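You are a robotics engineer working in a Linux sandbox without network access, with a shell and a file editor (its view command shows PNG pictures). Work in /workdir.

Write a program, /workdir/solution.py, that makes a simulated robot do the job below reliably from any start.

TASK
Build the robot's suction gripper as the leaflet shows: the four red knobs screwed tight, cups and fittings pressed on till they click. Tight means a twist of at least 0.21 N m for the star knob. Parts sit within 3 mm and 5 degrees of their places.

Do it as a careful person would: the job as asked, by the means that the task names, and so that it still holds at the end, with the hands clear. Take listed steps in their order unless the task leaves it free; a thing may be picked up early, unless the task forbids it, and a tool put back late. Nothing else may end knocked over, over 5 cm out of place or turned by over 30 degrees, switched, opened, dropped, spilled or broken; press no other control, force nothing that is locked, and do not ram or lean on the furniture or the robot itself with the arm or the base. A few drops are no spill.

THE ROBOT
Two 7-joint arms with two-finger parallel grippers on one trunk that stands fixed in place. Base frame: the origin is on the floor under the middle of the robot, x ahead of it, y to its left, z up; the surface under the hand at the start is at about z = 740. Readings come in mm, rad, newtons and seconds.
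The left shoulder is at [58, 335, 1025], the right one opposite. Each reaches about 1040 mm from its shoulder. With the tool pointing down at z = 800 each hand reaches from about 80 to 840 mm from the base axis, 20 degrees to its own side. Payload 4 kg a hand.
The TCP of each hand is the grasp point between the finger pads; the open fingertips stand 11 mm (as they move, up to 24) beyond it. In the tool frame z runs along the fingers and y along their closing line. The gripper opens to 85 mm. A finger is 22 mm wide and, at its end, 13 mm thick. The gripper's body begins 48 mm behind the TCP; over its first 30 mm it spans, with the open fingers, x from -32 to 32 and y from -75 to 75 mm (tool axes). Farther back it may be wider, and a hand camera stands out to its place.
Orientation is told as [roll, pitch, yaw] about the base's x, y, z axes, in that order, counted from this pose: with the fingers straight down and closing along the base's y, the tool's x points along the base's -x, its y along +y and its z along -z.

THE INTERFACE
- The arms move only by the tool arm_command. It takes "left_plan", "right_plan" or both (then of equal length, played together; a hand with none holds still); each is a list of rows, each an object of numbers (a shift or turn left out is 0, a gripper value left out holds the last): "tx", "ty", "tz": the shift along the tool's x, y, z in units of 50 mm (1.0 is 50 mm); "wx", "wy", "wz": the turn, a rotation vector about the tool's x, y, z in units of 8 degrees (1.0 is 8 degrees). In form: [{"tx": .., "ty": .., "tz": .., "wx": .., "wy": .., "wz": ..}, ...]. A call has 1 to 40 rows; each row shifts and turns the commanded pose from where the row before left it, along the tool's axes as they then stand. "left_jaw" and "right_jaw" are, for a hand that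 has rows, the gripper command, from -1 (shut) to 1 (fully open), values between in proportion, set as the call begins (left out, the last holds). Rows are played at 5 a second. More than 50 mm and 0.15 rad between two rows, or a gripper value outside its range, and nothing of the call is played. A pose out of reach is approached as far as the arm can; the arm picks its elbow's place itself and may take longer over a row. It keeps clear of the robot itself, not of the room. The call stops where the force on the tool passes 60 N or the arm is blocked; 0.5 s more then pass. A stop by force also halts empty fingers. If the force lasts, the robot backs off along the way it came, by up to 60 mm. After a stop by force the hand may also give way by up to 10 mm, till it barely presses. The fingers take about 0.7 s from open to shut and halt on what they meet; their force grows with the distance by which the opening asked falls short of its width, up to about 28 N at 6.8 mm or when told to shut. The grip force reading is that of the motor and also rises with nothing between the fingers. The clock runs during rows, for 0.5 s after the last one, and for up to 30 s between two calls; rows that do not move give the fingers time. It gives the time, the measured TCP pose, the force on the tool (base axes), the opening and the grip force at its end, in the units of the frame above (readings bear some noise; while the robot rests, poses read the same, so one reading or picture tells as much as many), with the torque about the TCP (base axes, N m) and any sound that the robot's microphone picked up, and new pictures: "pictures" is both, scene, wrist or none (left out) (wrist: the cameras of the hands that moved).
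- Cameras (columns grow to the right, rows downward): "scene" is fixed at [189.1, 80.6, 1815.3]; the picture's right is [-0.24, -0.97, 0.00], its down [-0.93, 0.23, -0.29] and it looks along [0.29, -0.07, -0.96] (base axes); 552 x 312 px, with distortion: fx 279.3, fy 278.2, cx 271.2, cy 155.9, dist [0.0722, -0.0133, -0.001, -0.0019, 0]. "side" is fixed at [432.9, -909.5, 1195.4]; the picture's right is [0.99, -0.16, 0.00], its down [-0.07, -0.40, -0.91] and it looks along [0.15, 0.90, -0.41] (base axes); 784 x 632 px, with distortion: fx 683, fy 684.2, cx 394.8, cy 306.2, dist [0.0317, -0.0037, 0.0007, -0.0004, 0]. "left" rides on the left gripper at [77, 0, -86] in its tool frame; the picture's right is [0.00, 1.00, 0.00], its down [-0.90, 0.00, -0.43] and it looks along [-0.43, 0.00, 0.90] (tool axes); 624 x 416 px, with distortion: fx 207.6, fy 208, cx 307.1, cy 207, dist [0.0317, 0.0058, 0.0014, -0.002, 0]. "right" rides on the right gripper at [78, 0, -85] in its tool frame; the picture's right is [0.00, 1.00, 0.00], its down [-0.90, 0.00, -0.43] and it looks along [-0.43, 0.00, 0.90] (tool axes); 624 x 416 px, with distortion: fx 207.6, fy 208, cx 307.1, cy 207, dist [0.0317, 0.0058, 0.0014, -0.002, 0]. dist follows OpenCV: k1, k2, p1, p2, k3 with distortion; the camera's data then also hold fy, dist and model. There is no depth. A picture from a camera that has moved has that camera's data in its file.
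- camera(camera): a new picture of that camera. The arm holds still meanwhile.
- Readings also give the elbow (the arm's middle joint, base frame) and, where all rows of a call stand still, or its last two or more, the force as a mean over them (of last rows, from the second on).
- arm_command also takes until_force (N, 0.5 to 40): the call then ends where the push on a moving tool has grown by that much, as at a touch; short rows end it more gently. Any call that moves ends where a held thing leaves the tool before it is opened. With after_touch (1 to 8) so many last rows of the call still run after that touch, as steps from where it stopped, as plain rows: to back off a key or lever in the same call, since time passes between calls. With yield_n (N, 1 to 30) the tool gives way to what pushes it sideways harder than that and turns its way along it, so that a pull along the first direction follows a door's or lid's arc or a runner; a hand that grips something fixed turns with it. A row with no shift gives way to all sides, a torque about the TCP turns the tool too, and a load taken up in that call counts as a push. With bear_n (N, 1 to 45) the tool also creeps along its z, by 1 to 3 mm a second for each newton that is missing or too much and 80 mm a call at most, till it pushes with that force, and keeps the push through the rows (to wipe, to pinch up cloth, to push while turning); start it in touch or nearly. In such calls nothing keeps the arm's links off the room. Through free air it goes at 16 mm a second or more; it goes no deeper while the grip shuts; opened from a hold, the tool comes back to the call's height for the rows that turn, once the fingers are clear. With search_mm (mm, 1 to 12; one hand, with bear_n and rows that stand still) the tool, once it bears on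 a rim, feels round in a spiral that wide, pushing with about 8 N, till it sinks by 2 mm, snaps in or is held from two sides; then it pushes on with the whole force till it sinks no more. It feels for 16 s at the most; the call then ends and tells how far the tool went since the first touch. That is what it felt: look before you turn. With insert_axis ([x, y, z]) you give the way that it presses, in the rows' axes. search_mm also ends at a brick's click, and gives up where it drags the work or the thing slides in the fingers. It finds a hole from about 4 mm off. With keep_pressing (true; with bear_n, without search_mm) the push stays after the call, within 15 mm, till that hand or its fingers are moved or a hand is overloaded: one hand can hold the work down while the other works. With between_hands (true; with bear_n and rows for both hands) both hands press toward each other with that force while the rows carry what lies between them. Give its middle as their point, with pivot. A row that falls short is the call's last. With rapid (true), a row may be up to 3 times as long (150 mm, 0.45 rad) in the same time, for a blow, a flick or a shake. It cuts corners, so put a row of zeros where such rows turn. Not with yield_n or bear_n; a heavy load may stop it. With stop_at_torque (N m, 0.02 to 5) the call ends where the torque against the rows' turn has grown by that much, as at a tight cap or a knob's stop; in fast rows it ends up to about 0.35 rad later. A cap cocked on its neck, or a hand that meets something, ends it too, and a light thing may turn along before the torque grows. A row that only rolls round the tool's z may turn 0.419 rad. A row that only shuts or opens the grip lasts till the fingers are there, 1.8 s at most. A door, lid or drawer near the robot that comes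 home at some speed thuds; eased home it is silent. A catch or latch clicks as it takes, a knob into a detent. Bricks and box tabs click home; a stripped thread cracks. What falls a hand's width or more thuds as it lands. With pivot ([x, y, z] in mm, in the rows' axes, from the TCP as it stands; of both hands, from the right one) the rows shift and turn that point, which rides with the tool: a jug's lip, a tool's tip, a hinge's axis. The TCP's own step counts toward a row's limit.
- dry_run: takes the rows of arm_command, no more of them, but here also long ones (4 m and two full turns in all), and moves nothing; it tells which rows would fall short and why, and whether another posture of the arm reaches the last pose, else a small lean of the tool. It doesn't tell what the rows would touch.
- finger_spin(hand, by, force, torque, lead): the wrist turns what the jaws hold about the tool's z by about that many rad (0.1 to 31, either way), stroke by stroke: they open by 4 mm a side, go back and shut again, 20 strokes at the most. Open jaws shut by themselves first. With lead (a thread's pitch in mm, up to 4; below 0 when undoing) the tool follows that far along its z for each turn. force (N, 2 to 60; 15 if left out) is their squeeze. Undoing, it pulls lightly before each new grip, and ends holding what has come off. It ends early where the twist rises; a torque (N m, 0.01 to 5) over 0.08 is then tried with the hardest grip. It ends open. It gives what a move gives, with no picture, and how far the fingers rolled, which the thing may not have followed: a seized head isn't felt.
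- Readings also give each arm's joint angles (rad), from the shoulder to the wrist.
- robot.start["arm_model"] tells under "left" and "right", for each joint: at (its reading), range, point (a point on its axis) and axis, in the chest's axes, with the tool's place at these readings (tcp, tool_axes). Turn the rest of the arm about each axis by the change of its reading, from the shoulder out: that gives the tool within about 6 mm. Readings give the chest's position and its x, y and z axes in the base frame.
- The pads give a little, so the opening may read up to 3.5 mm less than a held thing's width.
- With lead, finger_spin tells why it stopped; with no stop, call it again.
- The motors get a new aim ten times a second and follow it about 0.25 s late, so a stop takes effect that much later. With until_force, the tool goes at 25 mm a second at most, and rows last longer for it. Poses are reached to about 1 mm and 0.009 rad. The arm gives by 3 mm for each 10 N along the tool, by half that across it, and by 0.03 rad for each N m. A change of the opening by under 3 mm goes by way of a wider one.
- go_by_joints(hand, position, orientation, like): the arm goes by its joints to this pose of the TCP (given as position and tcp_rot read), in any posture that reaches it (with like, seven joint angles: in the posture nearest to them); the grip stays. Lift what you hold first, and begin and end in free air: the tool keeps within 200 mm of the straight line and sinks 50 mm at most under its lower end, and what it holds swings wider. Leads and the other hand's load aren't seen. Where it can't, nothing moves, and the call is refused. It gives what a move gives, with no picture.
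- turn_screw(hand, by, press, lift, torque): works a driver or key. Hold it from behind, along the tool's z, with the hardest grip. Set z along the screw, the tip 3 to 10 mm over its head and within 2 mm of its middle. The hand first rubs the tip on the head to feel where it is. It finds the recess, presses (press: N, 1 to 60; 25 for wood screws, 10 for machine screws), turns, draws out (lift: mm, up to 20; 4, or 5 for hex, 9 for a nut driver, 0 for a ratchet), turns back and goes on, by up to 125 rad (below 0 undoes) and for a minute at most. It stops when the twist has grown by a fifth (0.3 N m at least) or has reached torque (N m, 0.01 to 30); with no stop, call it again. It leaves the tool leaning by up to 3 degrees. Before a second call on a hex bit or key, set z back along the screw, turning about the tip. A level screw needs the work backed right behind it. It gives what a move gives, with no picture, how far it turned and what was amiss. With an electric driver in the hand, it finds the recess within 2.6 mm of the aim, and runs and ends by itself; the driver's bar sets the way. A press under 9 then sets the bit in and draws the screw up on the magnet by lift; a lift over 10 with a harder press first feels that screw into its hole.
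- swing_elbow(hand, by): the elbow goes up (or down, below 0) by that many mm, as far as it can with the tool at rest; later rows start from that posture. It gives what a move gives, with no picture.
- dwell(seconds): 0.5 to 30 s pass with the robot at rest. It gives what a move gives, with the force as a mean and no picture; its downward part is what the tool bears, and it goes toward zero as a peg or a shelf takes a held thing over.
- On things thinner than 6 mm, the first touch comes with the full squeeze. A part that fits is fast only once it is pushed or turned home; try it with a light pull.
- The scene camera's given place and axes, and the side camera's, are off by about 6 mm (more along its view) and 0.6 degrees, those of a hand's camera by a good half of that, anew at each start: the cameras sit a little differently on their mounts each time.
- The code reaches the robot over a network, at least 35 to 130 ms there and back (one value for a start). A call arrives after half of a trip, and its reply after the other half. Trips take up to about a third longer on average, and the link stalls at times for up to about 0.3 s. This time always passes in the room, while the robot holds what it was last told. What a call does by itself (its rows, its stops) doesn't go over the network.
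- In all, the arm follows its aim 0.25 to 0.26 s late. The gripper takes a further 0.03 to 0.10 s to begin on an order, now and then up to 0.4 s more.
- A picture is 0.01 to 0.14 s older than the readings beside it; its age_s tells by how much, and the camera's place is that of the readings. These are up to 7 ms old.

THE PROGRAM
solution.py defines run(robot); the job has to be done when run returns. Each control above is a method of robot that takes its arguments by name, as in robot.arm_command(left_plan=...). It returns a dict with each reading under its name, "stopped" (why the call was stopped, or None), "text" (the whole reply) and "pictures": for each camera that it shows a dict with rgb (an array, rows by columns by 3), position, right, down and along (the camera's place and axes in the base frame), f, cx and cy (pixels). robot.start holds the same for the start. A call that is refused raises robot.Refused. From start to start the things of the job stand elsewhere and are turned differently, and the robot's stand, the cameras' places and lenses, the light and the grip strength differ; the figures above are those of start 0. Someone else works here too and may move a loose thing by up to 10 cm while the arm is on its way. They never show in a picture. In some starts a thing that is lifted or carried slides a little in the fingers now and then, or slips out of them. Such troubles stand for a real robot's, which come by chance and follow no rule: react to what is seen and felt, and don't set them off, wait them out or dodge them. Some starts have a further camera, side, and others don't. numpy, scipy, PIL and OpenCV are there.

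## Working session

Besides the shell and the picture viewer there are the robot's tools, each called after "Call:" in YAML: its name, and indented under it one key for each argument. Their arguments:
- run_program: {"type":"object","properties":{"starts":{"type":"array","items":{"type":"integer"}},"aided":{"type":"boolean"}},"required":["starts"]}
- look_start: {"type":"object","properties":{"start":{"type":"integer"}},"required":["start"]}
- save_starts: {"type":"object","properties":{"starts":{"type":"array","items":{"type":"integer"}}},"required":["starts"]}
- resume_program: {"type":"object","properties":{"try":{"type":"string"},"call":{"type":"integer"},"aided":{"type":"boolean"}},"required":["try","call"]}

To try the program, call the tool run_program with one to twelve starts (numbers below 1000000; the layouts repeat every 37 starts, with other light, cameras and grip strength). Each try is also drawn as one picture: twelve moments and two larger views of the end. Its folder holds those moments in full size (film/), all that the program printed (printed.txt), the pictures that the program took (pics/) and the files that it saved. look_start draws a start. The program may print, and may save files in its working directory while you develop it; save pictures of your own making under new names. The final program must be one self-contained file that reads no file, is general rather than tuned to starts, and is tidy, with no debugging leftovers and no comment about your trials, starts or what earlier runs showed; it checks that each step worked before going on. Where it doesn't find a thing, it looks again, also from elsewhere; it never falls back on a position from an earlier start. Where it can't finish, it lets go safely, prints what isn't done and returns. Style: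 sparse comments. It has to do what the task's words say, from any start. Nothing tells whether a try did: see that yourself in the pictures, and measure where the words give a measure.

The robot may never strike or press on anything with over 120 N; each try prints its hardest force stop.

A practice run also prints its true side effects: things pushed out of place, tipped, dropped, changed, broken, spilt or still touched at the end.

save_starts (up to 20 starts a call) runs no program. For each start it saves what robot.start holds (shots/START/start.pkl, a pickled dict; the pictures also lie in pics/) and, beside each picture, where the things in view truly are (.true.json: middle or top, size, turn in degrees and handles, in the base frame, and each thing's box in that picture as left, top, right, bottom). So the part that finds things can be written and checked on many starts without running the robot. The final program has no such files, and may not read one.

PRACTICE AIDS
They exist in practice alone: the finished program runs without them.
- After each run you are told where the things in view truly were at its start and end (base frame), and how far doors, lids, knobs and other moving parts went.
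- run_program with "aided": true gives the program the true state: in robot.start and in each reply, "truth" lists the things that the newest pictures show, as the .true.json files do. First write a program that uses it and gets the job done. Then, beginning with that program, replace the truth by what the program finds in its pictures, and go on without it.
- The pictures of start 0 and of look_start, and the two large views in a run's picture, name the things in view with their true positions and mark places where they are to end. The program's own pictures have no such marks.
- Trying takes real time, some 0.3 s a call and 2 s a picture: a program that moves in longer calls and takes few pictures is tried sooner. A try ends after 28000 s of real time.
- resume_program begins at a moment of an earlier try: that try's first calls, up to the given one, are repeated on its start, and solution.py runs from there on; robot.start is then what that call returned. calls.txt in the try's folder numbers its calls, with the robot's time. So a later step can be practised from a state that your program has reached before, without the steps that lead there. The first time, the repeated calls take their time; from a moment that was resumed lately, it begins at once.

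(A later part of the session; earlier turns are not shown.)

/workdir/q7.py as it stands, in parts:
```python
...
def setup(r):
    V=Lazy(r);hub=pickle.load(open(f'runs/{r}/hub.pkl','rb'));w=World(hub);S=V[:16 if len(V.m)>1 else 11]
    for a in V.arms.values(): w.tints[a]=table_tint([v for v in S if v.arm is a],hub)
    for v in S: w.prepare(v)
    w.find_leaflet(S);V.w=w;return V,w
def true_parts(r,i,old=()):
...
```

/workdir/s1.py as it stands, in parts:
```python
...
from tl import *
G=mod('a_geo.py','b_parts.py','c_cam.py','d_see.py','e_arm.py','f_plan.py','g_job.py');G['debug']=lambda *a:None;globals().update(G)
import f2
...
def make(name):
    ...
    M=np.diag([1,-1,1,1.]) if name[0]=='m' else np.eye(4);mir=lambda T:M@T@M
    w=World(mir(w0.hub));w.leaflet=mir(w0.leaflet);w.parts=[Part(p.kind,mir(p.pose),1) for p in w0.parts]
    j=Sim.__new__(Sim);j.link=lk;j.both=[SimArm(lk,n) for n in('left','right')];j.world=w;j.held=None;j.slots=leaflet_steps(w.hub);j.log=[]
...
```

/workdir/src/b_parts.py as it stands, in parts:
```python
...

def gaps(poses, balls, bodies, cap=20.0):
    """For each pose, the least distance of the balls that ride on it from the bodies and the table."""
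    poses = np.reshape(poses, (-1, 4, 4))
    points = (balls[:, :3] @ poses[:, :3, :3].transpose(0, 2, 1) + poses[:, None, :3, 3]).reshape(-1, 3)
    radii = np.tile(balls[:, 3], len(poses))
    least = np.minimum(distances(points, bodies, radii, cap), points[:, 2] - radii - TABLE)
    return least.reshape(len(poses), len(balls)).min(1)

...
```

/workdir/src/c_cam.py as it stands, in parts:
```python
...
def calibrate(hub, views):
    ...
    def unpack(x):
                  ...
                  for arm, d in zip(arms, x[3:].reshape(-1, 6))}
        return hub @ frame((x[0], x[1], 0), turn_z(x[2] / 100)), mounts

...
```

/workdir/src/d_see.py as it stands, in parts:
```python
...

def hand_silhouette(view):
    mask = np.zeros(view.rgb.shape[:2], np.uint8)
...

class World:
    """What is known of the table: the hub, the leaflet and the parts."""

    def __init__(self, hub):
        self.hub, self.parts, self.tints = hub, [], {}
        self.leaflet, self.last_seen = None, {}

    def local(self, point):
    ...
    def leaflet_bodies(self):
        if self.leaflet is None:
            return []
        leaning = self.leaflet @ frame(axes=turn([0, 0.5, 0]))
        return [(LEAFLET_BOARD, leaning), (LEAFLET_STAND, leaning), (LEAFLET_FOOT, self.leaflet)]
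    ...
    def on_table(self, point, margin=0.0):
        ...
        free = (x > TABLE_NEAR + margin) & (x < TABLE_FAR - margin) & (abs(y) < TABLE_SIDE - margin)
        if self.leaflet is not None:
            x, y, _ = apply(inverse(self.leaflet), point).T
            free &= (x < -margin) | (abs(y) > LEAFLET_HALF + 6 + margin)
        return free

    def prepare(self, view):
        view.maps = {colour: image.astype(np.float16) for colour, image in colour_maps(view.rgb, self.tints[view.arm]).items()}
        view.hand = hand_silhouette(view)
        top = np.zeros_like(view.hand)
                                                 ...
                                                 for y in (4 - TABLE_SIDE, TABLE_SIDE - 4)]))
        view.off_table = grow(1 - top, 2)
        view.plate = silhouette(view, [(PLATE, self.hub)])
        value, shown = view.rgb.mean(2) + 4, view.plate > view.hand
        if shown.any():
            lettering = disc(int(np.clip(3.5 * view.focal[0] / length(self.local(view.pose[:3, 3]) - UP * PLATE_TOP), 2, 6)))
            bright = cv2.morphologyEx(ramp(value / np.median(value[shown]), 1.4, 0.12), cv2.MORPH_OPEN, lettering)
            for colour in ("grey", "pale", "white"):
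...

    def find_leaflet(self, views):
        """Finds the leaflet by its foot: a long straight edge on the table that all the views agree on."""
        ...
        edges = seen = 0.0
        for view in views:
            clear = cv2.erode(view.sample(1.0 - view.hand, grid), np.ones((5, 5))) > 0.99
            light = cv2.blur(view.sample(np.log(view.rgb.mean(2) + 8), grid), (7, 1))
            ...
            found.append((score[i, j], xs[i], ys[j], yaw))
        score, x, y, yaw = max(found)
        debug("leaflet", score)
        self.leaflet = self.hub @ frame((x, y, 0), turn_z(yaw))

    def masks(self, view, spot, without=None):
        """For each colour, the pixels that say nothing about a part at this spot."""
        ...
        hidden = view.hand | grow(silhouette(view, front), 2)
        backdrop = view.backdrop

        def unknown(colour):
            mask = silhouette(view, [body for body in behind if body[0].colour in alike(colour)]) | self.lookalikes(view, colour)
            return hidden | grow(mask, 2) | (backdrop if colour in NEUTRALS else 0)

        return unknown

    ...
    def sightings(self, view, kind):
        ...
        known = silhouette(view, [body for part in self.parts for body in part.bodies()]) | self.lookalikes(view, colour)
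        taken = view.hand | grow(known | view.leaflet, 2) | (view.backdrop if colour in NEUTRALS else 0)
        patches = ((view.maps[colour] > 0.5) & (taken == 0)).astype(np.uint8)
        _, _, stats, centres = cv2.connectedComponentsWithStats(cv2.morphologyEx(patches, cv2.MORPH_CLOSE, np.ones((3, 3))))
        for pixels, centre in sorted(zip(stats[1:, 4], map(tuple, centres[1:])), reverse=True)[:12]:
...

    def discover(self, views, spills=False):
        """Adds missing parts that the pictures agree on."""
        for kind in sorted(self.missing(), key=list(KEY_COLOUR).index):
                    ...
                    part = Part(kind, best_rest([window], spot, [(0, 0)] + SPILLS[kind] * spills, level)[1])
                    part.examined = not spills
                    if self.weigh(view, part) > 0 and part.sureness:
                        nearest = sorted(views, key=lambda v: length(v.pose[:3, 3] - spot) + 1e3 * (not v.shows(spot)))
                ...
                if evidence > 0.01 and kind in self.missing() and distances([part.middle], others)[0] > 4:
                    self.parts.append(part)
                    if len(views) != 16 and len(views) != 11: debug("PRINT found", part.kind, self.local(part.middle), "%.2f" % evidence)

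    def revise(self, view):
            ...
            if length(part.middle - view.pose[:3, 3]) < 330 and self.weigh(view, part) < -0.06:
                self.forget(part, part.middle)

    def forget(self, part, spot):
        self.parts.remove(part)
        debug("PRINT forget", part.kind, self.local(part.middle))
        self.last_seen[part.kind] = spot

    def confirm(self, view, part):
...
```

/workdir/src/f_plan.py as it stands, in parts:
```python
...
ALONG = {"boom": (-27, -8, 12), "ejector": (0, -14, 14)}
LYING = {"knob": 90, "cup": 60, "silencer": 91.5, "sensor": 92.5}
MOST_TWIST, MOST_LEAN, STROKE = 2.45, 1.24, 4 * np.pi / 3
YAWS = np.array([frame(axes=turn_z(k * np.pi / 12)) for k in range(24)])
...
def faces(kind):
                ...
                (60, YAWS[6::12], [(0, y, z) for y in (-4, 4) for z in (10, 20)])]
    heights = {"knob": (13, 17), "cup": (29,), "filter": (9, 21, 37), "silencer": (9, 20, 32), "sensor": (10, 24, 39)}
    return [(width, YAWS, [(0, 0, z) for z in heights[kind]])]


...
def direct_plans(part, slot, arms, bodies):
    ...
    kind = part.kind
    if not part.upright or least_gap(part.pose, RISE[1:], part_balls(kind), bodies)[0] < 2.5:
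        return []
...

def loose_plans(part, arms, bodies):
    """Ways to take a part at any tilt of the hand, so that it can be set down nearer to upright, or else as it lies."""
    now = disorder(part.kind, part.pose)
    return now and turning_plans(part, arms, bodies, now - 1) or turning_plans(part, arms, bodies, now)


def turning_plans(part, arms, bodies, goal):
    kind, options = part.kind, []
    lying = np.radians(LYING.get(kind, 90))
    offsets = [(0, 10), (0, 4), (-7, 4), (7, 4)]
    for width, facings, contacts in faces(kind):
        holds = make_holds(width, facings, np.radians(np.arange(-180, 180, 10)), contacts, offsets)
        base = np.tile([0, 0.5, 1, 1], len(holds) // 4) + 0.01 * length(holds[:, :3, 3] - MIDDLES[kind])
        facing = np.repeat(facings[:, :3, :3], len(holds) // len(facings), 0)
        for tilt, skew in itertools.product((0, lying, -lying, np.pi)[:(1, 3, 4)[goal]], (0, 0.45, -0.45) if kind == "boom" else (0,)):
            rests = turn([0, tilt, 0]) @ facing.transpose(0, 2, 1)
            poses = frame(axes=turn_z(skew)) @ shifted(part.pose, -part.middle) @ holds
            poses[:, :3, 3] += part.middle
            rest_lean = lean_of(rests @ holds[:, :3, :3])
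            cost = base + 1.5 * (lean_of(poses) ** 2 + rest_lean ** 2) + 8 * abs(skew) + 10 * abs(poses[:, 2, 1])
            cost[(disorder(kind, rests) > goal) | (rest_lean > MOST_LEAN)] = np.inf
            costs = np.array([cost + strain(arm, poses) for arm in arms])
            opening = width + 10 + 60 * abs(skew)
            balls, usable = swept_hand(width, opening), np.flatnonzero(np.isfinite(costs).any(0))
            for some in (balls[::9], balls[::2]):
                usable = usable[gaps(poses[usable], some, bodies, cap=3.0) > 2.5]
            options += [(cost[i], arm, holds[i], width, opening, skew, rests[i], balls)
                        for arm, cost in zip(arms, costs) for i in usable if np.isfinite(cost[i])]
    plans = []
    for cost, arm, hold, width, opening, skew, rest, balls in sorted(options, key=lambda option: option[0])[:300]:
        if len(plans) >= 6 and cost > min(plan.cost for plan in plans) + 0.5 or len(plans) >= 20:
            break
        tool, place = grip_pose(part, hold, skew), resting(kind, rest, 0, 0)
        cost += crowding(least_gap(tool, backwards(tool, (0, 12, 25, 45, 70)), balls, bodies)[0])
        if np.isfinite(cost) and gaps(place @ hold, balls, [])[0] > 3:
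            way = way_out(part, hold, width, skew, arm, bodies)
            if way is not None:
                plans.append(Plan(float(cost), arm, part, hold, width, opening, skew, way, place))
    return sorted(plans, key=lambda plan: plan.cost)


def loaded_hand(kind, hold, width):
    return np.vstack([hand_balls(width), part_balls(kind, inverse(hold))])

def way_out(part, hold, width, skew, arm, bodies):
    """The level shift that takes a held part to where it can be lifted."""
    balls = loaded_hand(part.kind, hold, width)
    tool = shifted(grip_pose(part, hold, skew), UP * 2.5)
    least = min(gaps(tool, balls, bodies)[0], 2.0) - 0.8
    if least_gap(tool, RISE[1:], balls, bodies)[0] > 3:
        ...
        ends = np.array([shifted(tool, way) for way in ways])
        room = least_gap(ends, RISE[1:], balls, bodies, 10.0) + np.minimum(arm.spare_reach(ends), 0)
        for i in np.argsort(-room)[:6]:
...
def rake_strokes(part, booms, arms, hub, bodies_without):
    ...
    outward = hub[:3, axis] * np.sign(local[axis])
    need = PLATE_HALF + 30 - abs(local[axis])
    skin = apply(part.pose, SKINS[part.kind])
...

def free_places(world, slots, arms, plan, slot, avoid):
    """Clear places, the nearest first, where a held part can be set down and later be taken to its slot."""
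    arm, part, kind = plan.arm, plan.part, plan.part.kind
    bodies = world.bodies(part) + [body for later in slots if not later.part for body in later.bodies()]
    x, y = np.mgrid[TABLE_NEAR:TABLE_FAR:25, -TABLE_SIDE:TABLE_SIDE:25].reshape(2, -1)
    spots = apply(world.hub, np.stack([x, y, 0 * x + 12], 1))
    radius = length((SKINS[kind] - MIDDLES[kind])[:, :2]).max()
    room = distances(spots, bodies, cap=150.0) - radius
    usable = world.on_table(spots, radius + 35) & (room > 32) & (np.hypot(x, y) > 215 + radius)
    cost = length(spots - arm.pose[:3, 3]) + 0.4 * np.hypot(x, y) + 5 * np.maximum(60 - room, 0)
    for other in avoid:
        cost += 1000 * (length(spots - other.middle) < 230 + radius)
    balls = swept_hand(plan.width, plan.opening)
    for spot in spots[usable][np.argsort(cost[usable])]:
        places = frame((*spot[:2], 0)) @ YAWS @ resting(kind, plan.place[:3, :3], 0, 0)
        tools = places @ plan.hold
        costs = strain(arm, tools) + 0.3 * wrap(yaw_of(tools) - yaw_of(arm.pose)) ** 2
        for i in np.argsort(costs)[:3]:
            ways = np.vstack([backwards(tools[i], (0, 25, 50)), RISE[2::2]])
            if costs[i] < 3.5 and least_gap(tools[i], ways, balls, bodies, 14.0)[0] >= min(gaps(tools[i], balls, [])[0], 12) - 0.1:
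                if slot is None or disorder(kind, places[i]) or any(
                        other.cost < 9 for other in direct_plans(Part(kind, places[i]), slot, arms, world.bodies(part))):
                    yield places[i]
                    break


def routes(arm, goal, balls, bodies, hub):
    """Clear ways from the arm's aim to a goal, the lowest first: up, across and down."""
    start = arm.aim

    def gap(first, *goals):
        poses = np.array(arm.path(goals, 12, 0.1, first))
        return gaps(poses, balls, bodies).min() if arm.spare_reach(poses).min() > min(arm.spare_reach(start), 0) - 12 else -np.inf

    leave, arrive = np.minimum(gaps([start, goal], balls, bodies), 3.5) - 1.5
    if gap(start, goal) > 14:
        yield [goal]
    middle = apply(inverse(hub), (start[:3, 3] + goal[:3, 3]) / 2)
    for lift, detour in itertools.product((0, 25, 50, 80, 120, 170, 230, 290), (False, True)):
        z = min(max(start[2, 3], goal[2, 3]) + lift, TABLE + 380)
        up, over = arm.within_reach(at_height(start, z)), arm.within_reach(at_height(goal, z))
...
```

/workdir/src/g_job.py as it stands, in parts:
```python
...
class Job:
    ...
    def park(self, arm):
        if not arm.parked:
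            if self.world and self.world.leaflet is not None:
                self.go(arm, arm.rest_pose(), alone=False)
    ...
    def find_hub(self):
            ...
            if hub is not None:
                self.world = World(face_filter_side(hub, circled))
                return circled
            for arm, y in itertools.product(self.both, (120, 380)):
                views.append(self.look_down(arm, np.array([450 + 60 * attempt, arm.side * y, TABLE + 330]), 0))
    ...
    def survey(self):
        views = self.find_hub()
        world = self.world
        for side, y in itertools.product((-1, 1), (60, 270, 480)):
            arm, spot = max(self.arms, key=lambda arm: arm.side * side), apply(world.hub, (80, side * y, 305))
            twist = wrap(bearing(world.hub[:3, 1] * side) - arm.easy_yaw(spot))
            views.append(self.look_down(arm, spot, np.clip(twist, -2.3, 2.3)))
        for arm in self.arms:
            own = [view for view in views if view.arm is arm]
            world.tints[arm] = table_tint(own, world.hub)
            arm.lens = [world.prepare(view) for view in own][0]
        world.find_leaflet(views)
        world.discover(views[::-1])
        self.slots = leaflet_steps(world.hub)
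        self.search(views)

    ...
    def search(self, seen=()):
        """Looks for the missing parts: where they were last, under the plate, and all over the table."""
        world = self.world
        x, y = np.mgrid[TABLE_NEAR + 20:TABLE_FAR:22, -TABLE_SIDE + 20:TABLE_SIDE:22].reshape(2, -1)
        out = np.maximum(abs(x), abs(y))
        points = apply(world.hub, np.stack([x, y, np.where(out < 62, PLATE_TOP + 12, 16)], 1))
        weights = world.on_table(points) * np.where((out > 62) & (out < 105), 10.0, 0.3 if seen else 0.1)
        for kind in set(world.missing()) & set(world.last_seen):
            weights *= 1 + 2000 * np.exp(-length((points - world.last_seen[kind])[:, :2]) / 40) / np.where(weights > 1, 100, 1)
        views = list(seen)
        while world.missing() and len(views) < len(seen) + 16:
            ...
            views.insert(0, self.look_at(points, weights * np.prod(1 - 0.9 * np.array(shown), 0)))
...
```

```bash
cd /workdir; cat > e5.py <<'E'
from ed import sub
import re
s=open('src/d_see.py').read()
a=s.index('    def find_leaflet(self, views):');b=s.index('    def masks(self')
body=s[a:b];s=s[:a]+s[b:]
body='\n'.join(l[4:] for l in body.split('\n'))
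body=body.replace('find_leaflet(self, views)','find_leaflet(hub, views)').replace('self.leaflet = self.hub @','return hub @').replace('self.hub','hub').replace('view.hand','hand_silhouette(view)').replace('    debug("leaflet", score)\n','').replace('score, x, y, yaw = max(found)','_, x, y, yaw = max(found)')
s=s.replace('class World:',body+'\nclass World:')
open('src/d_see.py','w').write(s)
sub('d_see.py','''    def __init__(self, hub):
        self.hub, self.parts, self.tints = hub, [], {}
        self.leaflet, self.last_seen = None, {}
''','''    def __init__(self, hub, views):
        self.hub, self.leaflet = hub, find_leaflet(hub, views)
        self.tints = {arm: table_tint([view for view in views if view.arm is arm], hub) for arm in {view.arm for view in views}}
        self.parts, self.trails = [], {}
''')
sub('d_see.py','''        if self.leaflet is None:
            return []
''','')
sub('d_see.py','''        if self.leaflet is not None:
            x, y, _ = apply(inverse(self.leaflet), point).T
            free &= (x < -margin) | (abs(y) > LEAFLET_HALF + 6 + margin)
        return free
''','''        x, y, _ = apply(inverse(self.leaflet), point).T
        return free & ((x < -margin) | (abs(y) > LEAFLET_HALF + 6 + margin))
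''')
sub('d_see.py','''        view.off_table = grow(1 - top, 2)
        view.plate = silhouette(view, [(PLATE, self.hub)])
''','''        view.leaflet, view.plate = silhouette(view, self.leaflet_bodies()), silhouette(view, [(PLATE, self.hub)])
        view.backdrop = grow(1 - top, 2) | view.leaflet
''')
sub('d_see.py','''        backdrop = view.backdrop
''','')
sub('d_see.py','(backdrop if colour in NEUTRALS else 0)\n\n','(view.backdrop if colour in NEUTRALS else 0)\n\n')
sub('d_see.py','''    def discover(self, views, spills=False):
        """Adds missing parts that the pictures agree on."""''','''    def discover(self, fresh, views, spills=False):
        """Adds missing parts that show in the fresh pictures and that all the pictures agree on."""''')
sub('d_see.py','''            for view in views:
                for spot, level in''','''            for view in fresh:
                for spot, level in''')
sub('d_see.py','''                self.forget(part, part.middle)

    def forget(self, part, spot):
        self.parts.remove(part)
        debug("PRINT forget", part.kind, self.local(part.middle))
        self.last_seen[part.kind] = spot
''','''                self.forget(part)

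    def forget(self, part, *carried_to):
        """Gives a part up as lost, and notes the way along which to look for it."""
        self.parts.remove(part)
        debug("PRINT forget", part.kind, self.local(part.middle))
        self.trails[part.kind] = np.linspace(part.middle, (part.middle, *carried_to)[-1], 12)
''')
s=open('src/d_see.py').read();s=s.replace('self.forget(part, part.middle)','self.forget(part)');open('src/d_see.py','w').write(s)
s=open('src/g_job.py').read();s=s.replace('self.world.forget(part, part.middle)','self.world.forget(part)').replace('world.last_seen or','world.trails or').replace('world.last_seen.clear','world.trails.clear');open('src/g_job.py','w').write(s)
sub('g_job.py','if self.world and self.world.leaflet is not None:','if self.world:')
sub('g_job.py','''                self.world = World(face_filter_side(hub, circled))
                return circled
''','''                return face_filter_side(hub, circled), circled
''')
sub('g_job.py','''        views = self.find_hub()
        world = self.world
''','''        hub, views = self.find_hub()
''')
sub('g_job.py','''apply(world.hub, (80, side * y, 305))
            twist = wrap(bearing(world.hub[:3, 1] * side)''','''apply(hub, (80, side * y, 305))
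            twist = wrap(bearing(hub[:3, 1] * side)''')
sub('g_job.py','''        for arm in self.arms:
            own = [view for view in views if view.arm is arm]
            world.tints[arm] = table_tint(own, world.hub)
            arm.lens = [world.prepare(view) for view in own][0]
        world.find_leaflet(views)
        world.discover(views[::-1])
        self.slots = leaflet_steps(world.hub)
''','''        self.world, self.slots = World(hub, views), leaflet_steps(hub)
        for view in views:
            view.arm.lens = self.world.prepare(view)
        self.world.discover(views[::-1], views)
''')
sub('g_job.py','''        """Looks for the missing parts: where they were last, under the plate, and all over the table."""
        world = self.world
        x, y = np.mgrid[TABLE_NEAR + 20:TABLE_FAR:22, -TABLE_SIDE + 20:TABLE_SIDE:22].reshape(2, -1)
        out = np.maximum(abs(x), abs(y))
        points = apply(world.hub, np.stack([x, y, np.where(out < 62, PLATE_TOP + 12, 16)], 1))
        weights = world.on_table(points) * np.where((out > 62) & (out < 105), 10.0, 0.3 if seen else 0.1)
        for kind in set(world.missing()) & set(world.last_seen):
            weights *= 1 + 2000 * np.exp(-length((points - world.last_seen[kind])[:, :2]) / 40) / np.where(weights > 1, 100, 1)
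        views = list(seen)
        while world.missing() and len(views) < len(seen) + 16:
            shown = [visibility(view.arm, view.tool[None], points, world.hub)[0] for view in views]
            views.insert(0, self.look_at(points, weights * np.prod(1 - 0.9 * np.array(shown), 0)))
            world.discover(views, spills=not seen)
''','''        """Looks for the missing parts: along the way they went, on and under the plate, and all over the table."""
        world = self.world
        x, y = np.mgrid[TABLE_NEAR + 20:TABLE_FAR:22, -TABLE_SIDE + 20:TABLE_SIDE:22].reshape(2, -1)
        grid, out = np.stack([x, y, 0 * x + 16], 1), np.maximum(abs(x), abs(y))
        points = apply(world.hub, np.vstack([grid[out > 62], grid[out < PLATE_HALF] + UP * PLATE_TOP]))
        out = abs(world.local(points)[:, :2]).max(1)
        weights = np.where(out < 105, 10.0 if seen else 3.0, 0.3)
        if seen:
            weights[points[:, 2] > TABLE + PLATE_TOP] = 0.3
        for kind in set(world.missing()) & set(world.trails):
            weights += 30 * np.exp(-length((points[:, None] - world.trails[kind])[..., :2]).min(1) / 45)
        weights *= world.on_table(points)
        views = list(seen)
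        while world.missing() and len(views) < len(seen) + 20:
            shown = [visibility(view.arm, view.tool[None], points, world.hub)[0] for view in views]
            views.append(self.look_at(points, weights * np.prod(1 - 0.85 * np.array(shown), 0)))
            world.discover(views[-1:], views, spills=not seen)
''')
s=open('q7.py').read()
s=s.replace(""";w=World(hub);S=V[:16 if len(V.m)>1 else 11]
    for a in V.arms.values(): w.tints[a]=table_tint([v for v in S if v.arm is a],hub)
    for v in S: w.prepare(v)
    w.find_leaflet(S);V.w=w;return V,w""",""";S=V[:16 if len(V.m)>1 else 11];w=World(hub,S)
    V.S=S;V.w=w;return V,w""");open('q7.py','w').write(s)
s=open('s1.py').read()
s=s.replace("w=World(mir(w0.hub));","w=World.__new__(World);w.hub=mir(w0.hub);w.trails={};");open('s1.py','w').write(s)
E
python e5.py; sh mk.sh; grep -n "World(" f2.py; python q20.py 022_start83,1659,ejector 022_start94,1520,ejector 022_start79,578,filter 022_start92,v52,boom 022_start83,v86,boom 022_start80,v99,boom 022_start74,v86,boom 021_start38,v186,silencer 2>&1 | cut -c1-200
```

```text
8:    h=HUB[s];w=World(frame((h[0],h[1],740),turn_z(h[2])))
    settle ejector 6497.30464275722 6497.30464275722 6732.279932788234 [ 0. -1.  0.] [ 0.06 -0.99 -0.12] [array([   0.91,    1.  , 5573.43]), array([   0.86,    1.  , 2744.09])]
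022_start83,1659,ejector 173 true [182.84 -70.24  12.  ] 90 got [183.21 -70.42  12.  ] 90 True
    settle ejector 5486.857398319093 5486.857398319093 5528.624163585695 [ 0. -1.  0.] [ 0.05 -1.    0.01] [array([   0.86,    1.  , 3673.69]), array([   0.91,    1.  , 3518.4 ])]
022_start94,1520,ejector 176 true [ -34.91 -150.97   12.  ] 90 got [ -36.15 -150.92   12.  ] 90 True
    settle filter 1100.5373945640254 1100.5373945640254 1103.685746928354 [0. 1. 0.] [ 0.01  1.   -0.  ] [array([  0.9 ,   0.29, 677.95]), array([  0.95,   0.35, 623.29])]
022_start79,578,filter 52 true [-14.96   8.02  74.  ] 90 got [-14.03   0.89  73.83] 90 True
    settle boom 1397.5226326732397 805.391541221662 1424.43165258807 [0. 0. 1.] [ 0.01 -0.07  1.  ] [array([   0.83,    0.97, 1805.79]), array([  0.66,   0.61, 626.03])]
022_start92,v52,boom 52 true [ 1.97  2.01 75.  ] 0 got [ 1.85  2.26 75.6 ] 0 True
    settle boom 589.9873077131144 294.6533768518441 648.5415711289625 [0. 0. 1.] [-0.02  0.14  0.99] [array([  0.72,   0.54, 298.02]), array([  0.85,   0.56, 605.47])]
022_start83,v86,boom 86 true [ 78.83 -79.08  75.  ] 0 got [ 79.65 -80.05  75.6 ] 0 True
    settle boom 740.4117055781662 329.9551353169311 756.1331898336033 [0. 0. 1.] [-0.    0.01  1.  ] [array([  0.67,   0.57, 236.55]), array([  0.79,   0.66, 941.52])]
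022_start80,v99,boom 99 true [ 79.8  -80.18  75.  ] 0 got [ 80.84 -82.39  75.6 ] 0 True
    settle boom 605.5883912474229 366.26016411195127 620.970594430133 [0. 0. 1.] [ 0.01 -0.03  1.  ] [array([  0.77,   0.5 , 584.25]), array([  0.83,   0.33, 367.51])]
022_start74,v86,boom 86 true [-47.06  14.3   75.  ] 0 got [-45.85  15.24  75.6 ] 0 True
    settle silencer -49.071896488388035 -49.071896488388035 9.637582103834445 [ 0.  0. -1.] [-0.15  0.35 -0.92] [array([  0.  ,   0.11, 192.61]), array([  0.7 ,   0.13, 144.33])]
    PRINT forget silencer [16.62 12.46 82.38]
021_start38,v186,silencer 186 true [ 9.9   5.21 69.  ] 91 got [16.62 12.46 82.38] 157 False
```

```bash
cd /workdir; sed -i 's/w=World(frame((h\[0\],h\[1\],740),turn_z(h\[2\])))/w=World.__new__(World);w.hub=frame((h[0],h[1],740),turn_z(h[2]));w.parts=[];w.trails={}/' f2.py
cat > q23.py <<'E'
# regression: survey discovery vs truth, and judge on mounted parts
from q7 import *
np.set_printoptions(precision=2)
for r in sys.argv[1:]:
    V,w=setup(r);S=[w.prepare(v) for v in V.S];t0=time.time();w.discover(S[::-1],S)
    T={}
    for i in range(len(S)):
        for p in true_parts(r,i): T[(p.kind,*p.pose[:2,3].round())]=p
    errs=[]
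    for p in w.parts:
        q=min((q for q in T.values() if q.kind==p.kind),key=lambda q:length(q.middle-p.middle));e=length((q.middle-p.middle)[:2]);dy=abs(np.degrees(wrap(bearing(p.pose[:3,0])-bearing(q.pose[:3,0]))))*(p.kind in OBLONG)
        errs.append(e)
        if e>3 or dy>5: print('   ',p.kind,w.local(p.middle),'%.1f %.0f sure %.2f'%(e,dy,p.sureness))
    res={}
    slots=leaflet_steps(w.hub) if 0 else None
    for i in range(len(S),len(V)):
        d=pickle.load(open(f'runs/{r}/v{i:03d}.pkl','rb'))
        P=true_parts(r,i);near=[p for p in P if p.mounted and p.tilt<3 and 55<d['tool'][2,3]-p.middle[2]<100 and length((d['tool'][:3,3]-p.middle)[:2])<45 and 25<d['opening']<60]
        if not near: continue
        p=min(near,key=lambda p:length(d['tool'][:3,3]-p.middle));w.parts=P;v=V[i]
        m,s,_=w.window(v,p).judge(p.pose);res.setdefault(p.kind,[]).append('%d/%d'%(m*100,s*100))
    print(r,len(errs),'err %.1f'%np.mean(errs),' '.join(k[:3]+':'+','.join(x[:6]) for k,x in res.items()),flush=True)
E
python q23.py 021_start70 021_start62 021_start49 021_start72 020_start21 020_start35 019_start33 2>&1 | cut -c1-330
```

```text
    boom [-50.04 456.93   9.4 ] 3.0 2 sure 0.23
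021_start70 16 err 0.9 boo:86/62,86/60,86/61,91/41,82/28,32/40 kno:92/99,96/99,95/99,95/99 cup:93/99,95/99,97/99,97/99 fil:67/7 eje:93/95 sil:94/48 sen:93/99
    ejector [ -20.44 -378.5    20.5 ] 1.9 179 sure 0.34
    filter [ 178.44 -376.53   21.  ] 3.1 0 sure 0.17
021_start62 16 err 1.2 boo:85/62,86/61,68/53,64/53,83/67,38/32 kno:96/99,96/99,93/99,96/99 cup:97/99,96/99,96/99,97/99 fil:65/7 eje:93/95 sil:97/50 sen:94/99
    ejector [ -95.08 -217.08   20.5 ] 2.6 180 sure 0.35
021_start49 16 err 1.1 boo:87/63,86/63,80/52,85/62,83/68,38/34 kno:95/99,96/99,95/99,96/99 cup:96/99,97/99,98/99,97/99 fil:62/7 eje:93/95 sil:97/49 sen:95/99
    ejector [ -96.51 -301.16   20.5 ] 3.3 1 sure 0.31
    silencer [98.21 95.28 19.  ] 137.6 0 sure 0.05
021_start72 15 err 10.1 
020_start21 15 err 1.1 
    ejector [ -94.82 -300.97   20.5 ] 4.5 1 sure 0.33
    silencer [99.94 97.98 19.  ] 140.8 0 sure 0.06
020_start35 15 err 10.7 
    boom [-49.64 457.66   9.4 ] 3.5 2 sure 0.22
019_start33 16 err 1.0 
```

```bash
cd /workdir; cat > e5.py <<'E'
from ed import sub
sub('d_see.py','ramp(value / np.median(value[shown]), 1.4, 0.12), cv2','ramp(value / np.median(value[shown]), 1.4, 0.12) * shown, cv2')
E
python e5.py; cat > q24.py <<'E'
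from q7 import *
import tl
np.set_printoptions(precision=2)
for col in ('glossy','dark'):
  SHAPES['ejector'][0].colour=col
  for r in sys.argv[1:]:
    V,w=setup(r);S=[w.prepare(v) for v in V.S];w.discover(S[::-1],S);T={}
    for i in range(len(S)):
        for p in true_parts(r,i): T[(p.kind,*p.pose[:2,3].round())]=p
    o=[]
    for p in w.parts:
        q=min((q for q in T.values() if q.kind==p.kind),key=lambda q:length(q.middle-p.middle));e=length((q.middle-p.middle)[:2]);dy=abs(np.degrees(wrap(bearing(p.pose[:3,0])-bearing(q.pose[:3,0]))))*(p.kind in OBLONG)
        if e>4 or dy>5 or p.kind=='ejector': o.append('%s %.1f %.0f s%.2f'%(p.kind,e,dy,p.sureness))
    print(col,r,len(w.parts),o,flush=True)
E
python q24.py 021_start62 021_start49 021_start72 020_start35 021_start38
```

```text
glossy 021_start62 16 ['ejector 1.9 179 s0.34']
glossy 021_start49 16 ['ejector 2.6 180 s0.35']
glossy 021_start72 15 ['ejector 3.3 1 s0.31', 'silencer 137.6 0 s0.05']
glossy 020_start35 15 ['ejector 4.5 1 s0.33', 'silencer 140.8 0 s0.06']
glossy 021_start38 16 ['ejector 4.5 0 s0.25']
dark 021_start62 16 ['ejector 1.9 180 s0.31']
dark 021_start49 16 ['ejector 2.2 180 s0.33']
dark 021_start72 15 ['ejector 3.1 1 s0.29', 'silencer 137.6 0 s0.05']
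dark 020_start35 15 ['ejector 4.1 0 s0.30', 'silencer 140.8 0 s0.06']
dark 021_start38 16 ['ejector 3.9 0 s0.24']
```

```bash
cd /workdir; cat > q25.py <<'E'
from q7 import *
r=sys.argv[1];kind=sys.argv[2];V,w=setup(r);S=[w.prepare(v) for v in V.S];w.discover(S[::-1],S)
p=w.loose(kind)[0];print(w.local(p.middle),[(q.kind,w.local(q.middle).round().tolist()) for i in (3,4,10) for q in true_parts(r,i) if length(q.middle-p.middle)<60],w.missing())
out=[]
for i,v in enumerate(S):
    if not v.shows(p.middle): continue
    W=w.window(v,p);m,s,n=W.judge(p.pose)
    if s<.15: continue
    print(i,'%.2f %.2f %d'%(m,s,n),end='; ')
    cx,cy=v.project(p.middle).astype(int);crop=lambda im:cv2.resize(np.pad(im,((90,90),(90,90),(0,0)))[cy+60:cy+120,cx+60:cx+120],None,fx=3,fy=3,interpolation=cv2.INTER_NEAREST)
    u=w.masks(v,p.middle,p)('white');out.append(np.vstack([crop(v.rgb[:,:,::-1]),crop(np.stack([u*150,v.maps['white'].astype(float)*255,silhouette(v,p.bodies())*150],2).astype(np.uint8))]))
cv2.imwrite('v/a.png',np.hstack(out[:9]))
E
python q25.py 021_start72 silencer
```

```text
[98.2 95.3 19. ] [('filter', [95.0, 92.0, 21.0]), ('filter', [95.0, 92.0, 21.0]), ('filter', [95.0, 92.0, 21.0])] ['filter']
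3 0.57 0.29 138; 5 0.62 0.84 116; 8 0.54 0.29 137; 10 0.65 0.47 114; 14 0.33 0.96 274; 
```

View /workdir/v/a.png

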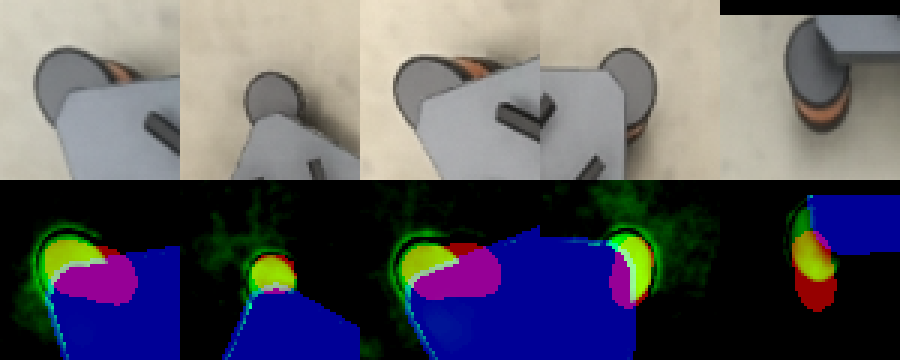

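```bash
cd /workdir; cat > e5.py <<'E'
from ed import sub
sub('d_see.py','''                    part.examined = not spills
''','')
sub('d_see.py','''                    self.parts.append(part)
''','''                    self.parts.append(part)
                    part.examined = not spills and part.sureness > 0.1
''')
sub('f_plan.py','''    if not part.upright or least_gap(''','''    if not part.upright or part.level > TABLE or least_gap(''')
sub('f_plan.py','''    heights = {"knob": (13, 17), "cup": (29,), "filter": (9, 21, 37), "silencer": (9, 20, 32), "sensor": (10, 24, 39)}
    return [(width, YAWS, [(0, 0, z) for z in heights[kind]])]
''','''    heights = {"knob": (9.5, 13, 17), "cup": (29,), "filter": (9, 21, 37), "silencer": (9, 20, 32), "sensor": (10, 24, 39)}
    return [(width, YAWS, [(0, 0, z) for z in heights[kind]])] + [(18, YAWS, [(0, 0, 3), (0, 0, 6)])] * (kind == "cup")
''')
sub('f_plan.py','''        facing = np.repeat(facings[:, :3, :3], len(holds) // len(facings), 0)
''','''        if width < GRIPS[kind][0] and kind == "cup":
            base[gaps(frame(UP * 2000) @ holds, hand_balls(width + 2), Part(kind, frame(UP * 2000)).bodies(), cap=1.0) < 0] = np.inf
        facing = np.repeat(facings[:, :3, :3], len(holds) // len(facings), 0)
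''')
E
python e5.py; cat > s3.py <<'E'
# does every kind x spill converge to upright?  s3.py seed n
from s1 import *
from scipy.spatial.transform import Rotation as R
rng=np.random.default_rng(int(sys.argv[1]));G['print']=lambda m:None
kinds=sys.argv[3].split(',') if len(sys.argv)>3 else list(COUNTS)
for kind in kinds:
  for spill in SPILLS[kind]:
    res=[]
    for n in range(int(sys.argv[2])):
        lay=int(rng.integers(37));j=make(str(lay));w=j.world;p=w.loose(kind)[0];slot=next(s for s in j.slots if s.kind==kind)
        while 1:
            l=rng.uniform([-180,-330],[220,330]);onp=abs(l).max()<80
            pose=resting(kind,turn_z(rng.uniform(0,6.3))@R.from_euler('xy',spill,degrees=True).as_matrix(),*apply(w.hub,[*l,0])[:2],TABLE+60*onp)
            if gaps(frame(UP*1)@pose,part_balls(kind),w.bodies(p))[0]>.5 and w.on_table(pose[:3,3],20): break
        p.pose=pose;p.sureness=1;t0=time.time();k=0;why=''
        while k<7 and not direct_plans(p,slot,j.arms,w.bodies(p)):
            k+=1;p.sureness=1
            try: j.rescue(p,slot)
            except Trouble as t:
                p.failures+=1;why=str(t)[-14:];j.let_go()
                if p not in w.parts: k=9
            if kind=='cup' and not p.upright and p.pose[2,2]>-.6:
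                y=bearing(p.pose[:3,2])+np.pi/2;p.pose=resting(kind,turn_z(y)@R.from_euler('x',60,degrees=True).as_matrix(),*p.middle[:2])
        res.append(str(k)+('' if k<5 else '(%d %s %s)'%(lay,l.round().astype(int).tolist(),why))+'/%.0fs'%(time.time()-t0))
    print(kind,spill,' '.join(res),flush=True)
E
(timeout 560 python s3.py 1 4 knob,cup,filter > o1.txt 2>&1 &  timeout 560 python s3.py 1 4 silencer,sensor,ejector,boom > o2.txt 2>&1; wait); cat o1.txt o2.txt
```

```text
Traceback (most recent call last):
  File "/workdir/s3.py", line 10, in <module>
    lay=int(rng.integers(37));j=make(str(lay));w=j.world;p=w.loose(kind)[0];slot=next(s for s in j.slots if s.kind==kind)
                                ~~~~^^^^^^^^^^
  File "/workdir/s1.py", line 9, in make
    s=int(name.lstrip('m'));w0,_=f2.world(s);lk=L();lk.state=load(s)
                                 ~~~~~~~~^^^
  File "/workdir/f2.py", line 15, in world
    w.find_leaflet(V)
    ^^^^^^^^^^^^^^
AttributeError: 'World' object has no attribute 'find_leaflet'
Traceback (most recent call last):
  File "/workdir/s3.py", line 10, in <module>
    lay=int(rng.integers(37));j=make(str(lay));w=j.world;p=w.loose(kind)[0];slot=next(s for s in j.slots if s.kind==kind)
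                                ~~~~^^^^^^^^^^
  File "/workdir/s1.py", line 9, in make
    s=int(name.lstrip('m'));w0,_=f2.world(s);lk=L();lk.state=load(s)
                                 ~~~~~~~~^^^
  File "/workdir/f2.py", line 15, in world
    w.find_leaflet(V)
    ^^^^^^^^^^^^^^
AttributeError: 'World' object has no attribute 'find_leaflet'
```

```bash
cd /workdir; cat f2.py | head -24
```

```text
from tl import *
globals().update(mod('a_geo.py','b_parts.py','c_cam.py','d_see.py','e_arm.py','f_plan.py'))
np.set_printoptions(suppress=True,precision=1,linewidth=200)
y,l=yaw_and_lean(tool_axes(2.2,[.5,.7,0]));assert abs(y-2.2)<1e-6 and abs(l[1]-.7)<1e-6
class L: pass
def world(s):
    st=load(s);lk=L();lk.state=st;arms=[Arm(lk,n) for n in('left','right')]
    h=HUB[s];w=World.__new__(World);w.hub=frame((h[0],h[1],740),turn_z(h[2]));w.parts=[];w.trails={}
    for t in truth(s):
        k=[k for k in COUNTS if k in t['name']]
        if k: w.parts.append(Part(k[0],resting(k[0],turn_z(np.radians(t['yaw'])),*t['centre'][:2])))
    V=[View(p) for n,p in st['pictures'].items() if n=='scene']
    for v in V:
        v.maps=colour_maps(v.rgb,table_tint(V,w.hub));v.hand=np.zeros(v.rgb.shape[:2])
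    w.find_leaflet(V)
    if w.leaflet is None: w.leaflet=w.hub@frame((max(230,max(w.local(p.middle)[0] for p in w.parts)+45),0,0))
    return w,arms
if __name__=='__main__':
  for s in map(int,sys.argv[1:]):
    w,arms=world(s);slots=leaflet_steps(w.hub);t0=time.time()
    print(s,end=' ')
    waiting=list(w.parts);built=[(so,w.hub) for so in HUB_TOP+HUB_FOOT]+w.leaflet_bodies();out=[];bl=[]
    for sl in slots:
        opts=sorted([p for p in waiting if p.kind==sl.kind],key=lambda p:length(p.middle-sl.pose[:3,3]))
```

```bash
cd /workdir; python - <<'E'
s=open('f2.py').read()
a=s.index("    V=[View(p) for n,p");b=s.index("    return w,arms")
s=s[:a]+"    w.leaflet=w.hub@frame((max(230,max(w.local(p.middle)[0] for p in w.parts)+45),0,0))\n"+s[b:]
open('f2.py','w').write(s)
E
(timeout 560 python s3.py 1 4 knob,cup,filter > o1.txt 2>&1 &  timeout 560 python s3.py 1 4 silencer,sensor,ejector,boom > o2.txt 2>&1; wait); cat o1.txt o2.txt
```

```text
knob (180, 0) 7(17 [200, -235] )/5s 2/1s 7(32 [35, -112] )/8s 7(27 [-19, -196] )/12s
knob (90, 0) 1/1s 2/1s 1/1s 1/1s
knob (50, 0) 1/1s 1/2s 1/1s 1/3s
cup (180, 0) 7(13 [-147, 234] )/26s 7(7 [171, -19] )/22s 7(34 [-67, -188] )/20s 7(0 [56, -314] )/22s
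cup (60, 0) 1/1s 2/5s 7(17 [-30, -121] nnot be got at)/69s 1/1s
cup (90, 0) 1/1s 1/1s 1/1s 1/1s
filter (90, 0) 1/1s 2/1s 1/0s 2/1s
filter (180, 0) 2/3s 2/2s 2/3s 2/2s
silencer (91.5, 0) 2/1s 7(18 [135, -130]  planned grips)/2s 1/1s 1/0s
silencer (180, 0) 7(10 [-69, -224] )/16s 2/2s 7(16 [65, 275] )/5s 7(28 [31, -27] )/18s
sensor (92.5, 0) 7(16 [156, 6] nnot be got at)/6s 1/0s 2/1s 1/0s
sensor (180, 0) 2/2s 7(7 [-11, 59] )/18s 7(18 [188, 216] )/5s 7(24 [84, -168] )/5s
ejector (90, 0) 2/1s 1/1s 1/0s 1/1s
ejector (-90, 0) 3/1s 2/1s 2/1s 1/1s
ejector (0, 90) 1/1s 7(4 [130, 192] )/2s 1/1s 1/0s
ejector (0, -90) 7(9 [206, -65]  planned grips)/5s 7(4 [159, -248] )/2s 1/0s 1/0s
ejector (180, -12) 2/1s 2/1s 2/1s 2/1s
boom (90, 0) 2/2s 2/2s 2/2s 2/2s
boom (-90, 0) 2/3s 2/2s 2/2s 2/2s
boom (180, -9) 2/3s 2/2s 4/4s 4/4s
boom (0, 90) 1/1s 1/1s 1/1s 1/1s
boom (0, -90) 1/3s 1/2s 1/2s 9(2 [-159, -190]  the boom down)/5s
```

```bash
cd /workdir; cat > e5.py <<'E'
from ed import sub
s=open('src/f_plan.py').read()
a=s.index('def loose_plans(');b=s.index('def loaded_hand(')
s=s[:a]+'''def loose_plans(part, arms, bodies):
    """Ways to take a part at any tilt of the hand: first to turn it nearer to upright, then to move it as it lies."""
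    now = disorder(part.kind, part.pose)
    return (turning_plans(part, arms, bodies, now - 1) if now else []) + turning_plans(part, arms, bodies, now)


def turning_options(part, arms, bodies, goal):
    """Grips that are free, and from which the part can be set down with no more disorder than the goal."""
    kind = part.kind
    as_it_lies = 0 < disorder(kind, part.pose) == goal
    skews = (0, 0.45, -0.45) if kind == "boom" else (0, 0.45, -0.45, 0.85, -0.85) if as_it_lies and abs(part.pose[2, 2]) < 0.7 else (0,)
    for width, facings, contacts in faces(kind):
        holds = make_holds(width, facings, np.radians(np.arange(-180, 180, 10)), contacts, [(0, 10), (0, 4), (-7, 4), (7, 4)])
        base = np.tile([0, 0.5, 1, 1], len(holds) // 4) + 0.01 * length(holds[:, :3, 3] - MIDDLES[kind])
        if kind == "cup":
            base[distances_of(holds, hand_balls(width + 2), Part(kind, np.eye(4)).bodies(), 1.0) < 0] = np.inf
        upright = np.repeat(facings, len(holds) // len(facings), 0).transpose(0, 2, 1)
        rests = [frame(axes=turn([0, tilt, 0])) @ upright for tilt in (0, np.pi / 2, -np.pi / 2)]
        for rest, skew in itertools.product([np.tile(part.pose, (len(holds), 1, 1))] if as_it_lies else rests, skews):
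            rest[:, 2, 3] = TABLE - (SKINS[kind] @ rest[:, 2, :3].T).min(0)
            poses, places = frame(part.middle, turn_z(skew)) @ shifted(part.pose, -part.middle) @ holds, rest @ holds
            cost = base + 1.5 * (lean_of(poses) ** 2 + lean_of(places) ** 2) + 8 * abs(skew) + 10 * abs(poses[:, 2, 1])
            cost[(disorder(kind, rest) > goal) | (lean_of(places) > MOST_LEAN)] = np.inf
            costs = np.array([cost + strain(arm, poses) for arm in arms])
            opening = min(width + 10 + (60 if kind == "boom" else 40) * abs(skew), 85)
            balls, usable = swept_hand(width, opening), np.flatnonzero(np.isfinite(costs).any(0))
            usable = usable[gaps(places[usable], balls, []) > (1 if goal else 3)]
            for some in (balls[::9], balls):
                usable = usable[gaps(poses[usable], some, bodies, cap=3.0) > 2.5]
            for (arm, cost), i in itertools.product(zip(arms, costs), usable):
                if np.isfinite(cost[i]):
                    yield Plan(cost[i], arm, part, holds[i], width, opening, skew, None, resting(kind, rest[i, :3, :3], 0, 0))


def turning_plans(part, arms, bodies, goal, most=20):
    plans = []
    for plan in sorted(turning_options(part, arms, bodies, goal), key=lambda plan: plan.cost)[:15 * most]:
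        if len(plans) >= 6 and plan.cost > min(other.cost for other in plans) + 0.5 or len(plans) >= most:
            break
        tool = grip_pose(part, plan.hold, plan.skew)
        cost = plan.cost + crowding(least_gap(tool, backwards(tool, (0, 12, 25, 45, 70)), swept_hand(plan.width, plan.opening), bodies)[0])
        way = way_out(plan, bodies) if np.isfinite(cost) else None
        if way is not None:
            plans.append(plan._replace(cost=float(cost), way_out=way))
    return sorted(plans, key=lambda plan: plan.cost)[:8]


'''+s[b:]
open('src/f_plan.py','w').write(s)
sub('f_plan.py','''def way_out(part, hold, width, skew, arm, bodies):''','''def way_out(plan, bodies):''')
sub('f_plan.py','''    balls = loaded_hand(part.kind, hold, width)
    tool = shifted(grip_pose(part, hold, skew), UP * 2.5)
''','''    balls = loaded_hand(plan.part.kind, plan.hold, plan.width)
    tool = shifted(grip_pose(plan.part, plan.hold, plan.skew), UP * 2.5)
''')
sub('f_plan.py','np.minimum(arm.spare_reach(ends), 0)','np.minimum(plan.arm.spare_reach(ends), 0)')
sub('f_plan.py','''LYING = {"knob": 90, "cup": 60, "silencer": 91.5, "sensor": 92.5}
''','')
sub('b_parts.py','''def gaps(poses, balls, bodies, cap=20.0):
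    """For each pose, the least distance of the balls that ride on it from the bodies and the table."""
    poses = np.reshape(poses, (-1, 4, 4))
    points = (balls[:, :3] @ poses[:, :3, :3].transpose(0, 2, 1) + poses[:, None, :3, 3]).reshape(-1, 3)
    radii = np.tile(balls[:, 3], len(poses))
    least = np.minimum(distances(points, bodies, radii, cap), points[:, 2] - radii - TABLE)
''','''def gaps(poses, balls, bodies, cap=20.0, floor=TABLE):
    """For each pose, the least distance of the balls that ride on it from the bodies and the table."""
    poses = np.reshape(poses, (-1, 4, 4))
    points = (balls[:, :3] @ poses[:, :3, :3].transpose(0, 2, 1) + poses[:, None, :3, 3]).reshape(-1, 3)
    radii = np.tile(balls[:, 3], len(poses))
    least = np.minimum(distances(points, bodies, radii, cap), points[:, 2] - radii - floor)
''')
sub('f_plan.py','''distances_of(holds, hand_balls(width + 2), Part(kind, np.eye(4)).bodies(), 1.0) < 0]''','''gaps(holds, hand_balls(width + 2), Part(kind, np.eye(4)).bodies(), 1.0, -np.inf) < 0]''')
sub('f_plan.py','''        if kind == "cup":
            base[''','''        if kind == "cup" and width < 20:
            base[''')
s=open('src/f_plan.py').read()
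a=s.index('def free_places(');b=s.index('def routes(')
s=s[:a]+'''def free_places(world, slots, arms, plan, slot, avoid):
    """Clear places, the nearest first, where a held part can be set down; at first only such as suit its next move."""
    arm, part, kind = plan.arm, plan.part, plan.part.kind
    bodies = world.bodies(part) + [body for later in slots if not later.part for body in later.bodies()]
    turns = disorder(kind, plan.place)
    x, y = np.mgrid[TABLE_NEAR:TABLE_FAR:25, -TABLE_SIDE:TABLE_SIDE:25].reshape(2, -1)
    spots = apply(world.hub, np.stack([x, y, 0 * x + 12], 1))
    radius = length((SKINS[kind] - MIDDLES[kind])[:, :2]).max()
    room = distances(spots, bodies, cap=200.0) - radius
    usable = world.on_table(spots, radius + 35) & (room > 32) & (np.hypot(x, y) > 215 + radius)
    cost = length(spots - arm.pose[:3, 3]) + 0.4 * np.hypot(x, y) + 5 * np.maximum((130 if turns else 60) - room, 0)
    cost += 1000 * ~world.on_table(spots, radius + 80) * bool(turns)
    for other in avoid:
        cost += 1000 * (length(spots - other.middle) < 230 + radius)
    balls, tried, spare = swept_hand(plan.width, plan.opening), [part.middle] * bool(turns), []

    def suits(place):
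        if turns:
            return turning_plans(Part(kind, place), arms, world.bodies(part), turns - 1, most=2)
        return slot is None or any(other.cost < 9 for other in direct_plans(Part(kind, place), slot, arms, world.bodies(part)))

    for spot in spots[usable][np.argsort(cost[usable])]:
        if len(spare) > 30 or any(length(spot - other) < 60 for other in tried):
            continue
        places = frame((*spot[:2], 0)) @ YAWS @ resting(kind, plan.place[:3, :3], 0, 0)
        tools = places @ plan.hold
        costs = strain(arm, tools)
        order = [i for i in np.argsort(costs + 0.3 * wrap(yaw_of(tools) - yaw_of(arm.pose)) ** 2) if costs[i] < 4]
        for i in order[:18:3]:
            ways = np.vstack([backwards(tools[i], (0, 25, 50)), RISE[2::2]])
            if least_gap(tools[i], ways, balls, bodies, 14.0)[0] >= min(gaps(tools[i], balls, [])[0], 12) - 0.1:
                tried.append(spot)
                if suits(places[i]):
                    yield places[i]
                    break
                spare.append(places[i])
    yield from spare


'''+s[b:]
open('src/f_plan.py','w').write(s)
sub('f_plan.py','need = PLATE_HALF + 30 - abs(local[axis])','need = max(PLATE_HALF + 30 - abs(local[axis]), 25)')
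sub('g_job.py','another_first(plans[:8] + plans[8::3], part)','another_first(plans, part)')
sub('g_job.py','''        covered = abs(world.local(part.middle)[:2]).max() < PLATE_HALF + 12 and part.middle[2] < TABLE + PLATE_UNDER
        plans = loose_plans(part, self.arms, world.bodies(part))
''','''        plans = loose_plans(part, self.arms, world.bodies(part))
        covered = abs(world.local(part.middle)[:2]).max() < PLATE_HALF + (12 if plans else 45) and part.level == TABLE
''')
E
python e5.py; sh mk.sh;  (timeout 570 python s3.py 1 4 knob,cup,filter > o1.txt 2>&1 &  timeout 570 python s3.py 1 4 silencer,sensor,ejector,boom > o2.txt 2>&1; wait); cat o1.txt o2.txt
```

```text
knob (180, 0) 7(17 [200, -235] )/12s 2/3s 3/4s 2/3s
knob (90, 0) 1/2s 2/3s 1/2s 1/2s
knob (50, 0) 1/2s 1/1s 1/3s 1/2s
cup (180, 0) 2/9s 2/8s 2/9s 2/8s
cup (60, 0) 1/4s 2/9s 2/9s 1/5s
cup (90, 0) 1/5s 1/4s 1/4s 1/4s
filter (90, 0) 1/2s 2/4s 1/2s 2/4s
filter (180, 0) 2/4s 2/4s 2/5s 2/6s
silencer (91.5, 0) 2/3s 2/3s 1/2s 1/1s
silencer (180, 0) 2/3s 2/4s 2/4s 2/3s
sensor (92.5, 0) 3/5s 1/1s 2/3s 1/2s
sensor (180, 0) 2/3s 2/4s 2/4s 2/5s
ejector (90, 0) 2/3s 1/1s 1/1s 1/1s
ejector (-90, 0) 2/2s 2/2s 2/3s 1/1s
ejector (0, 90) 1/2s 2/3s 1/2s 1/2s
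ejector (0, -90) 2/3s 2/3s 1/2s 1/2s
ejector (180, -12) 3/5s 2/4s 2/3s 2/3s
boom (90, 0) 2/4s 2/5s 2/5s 2/4s
boom (-90, 0) 2/6s 2/4s 2/5s 2/4s
boom (180, -9) 2/5s 2/6s 2/5s 2/2s
boom (0, 90) 1/1s 1/1s 1/2s 1/1s
boom (0, -90) 1/1s 1/1s 1/2s 9(2 [-159, -190]  the boom down)/4s
```

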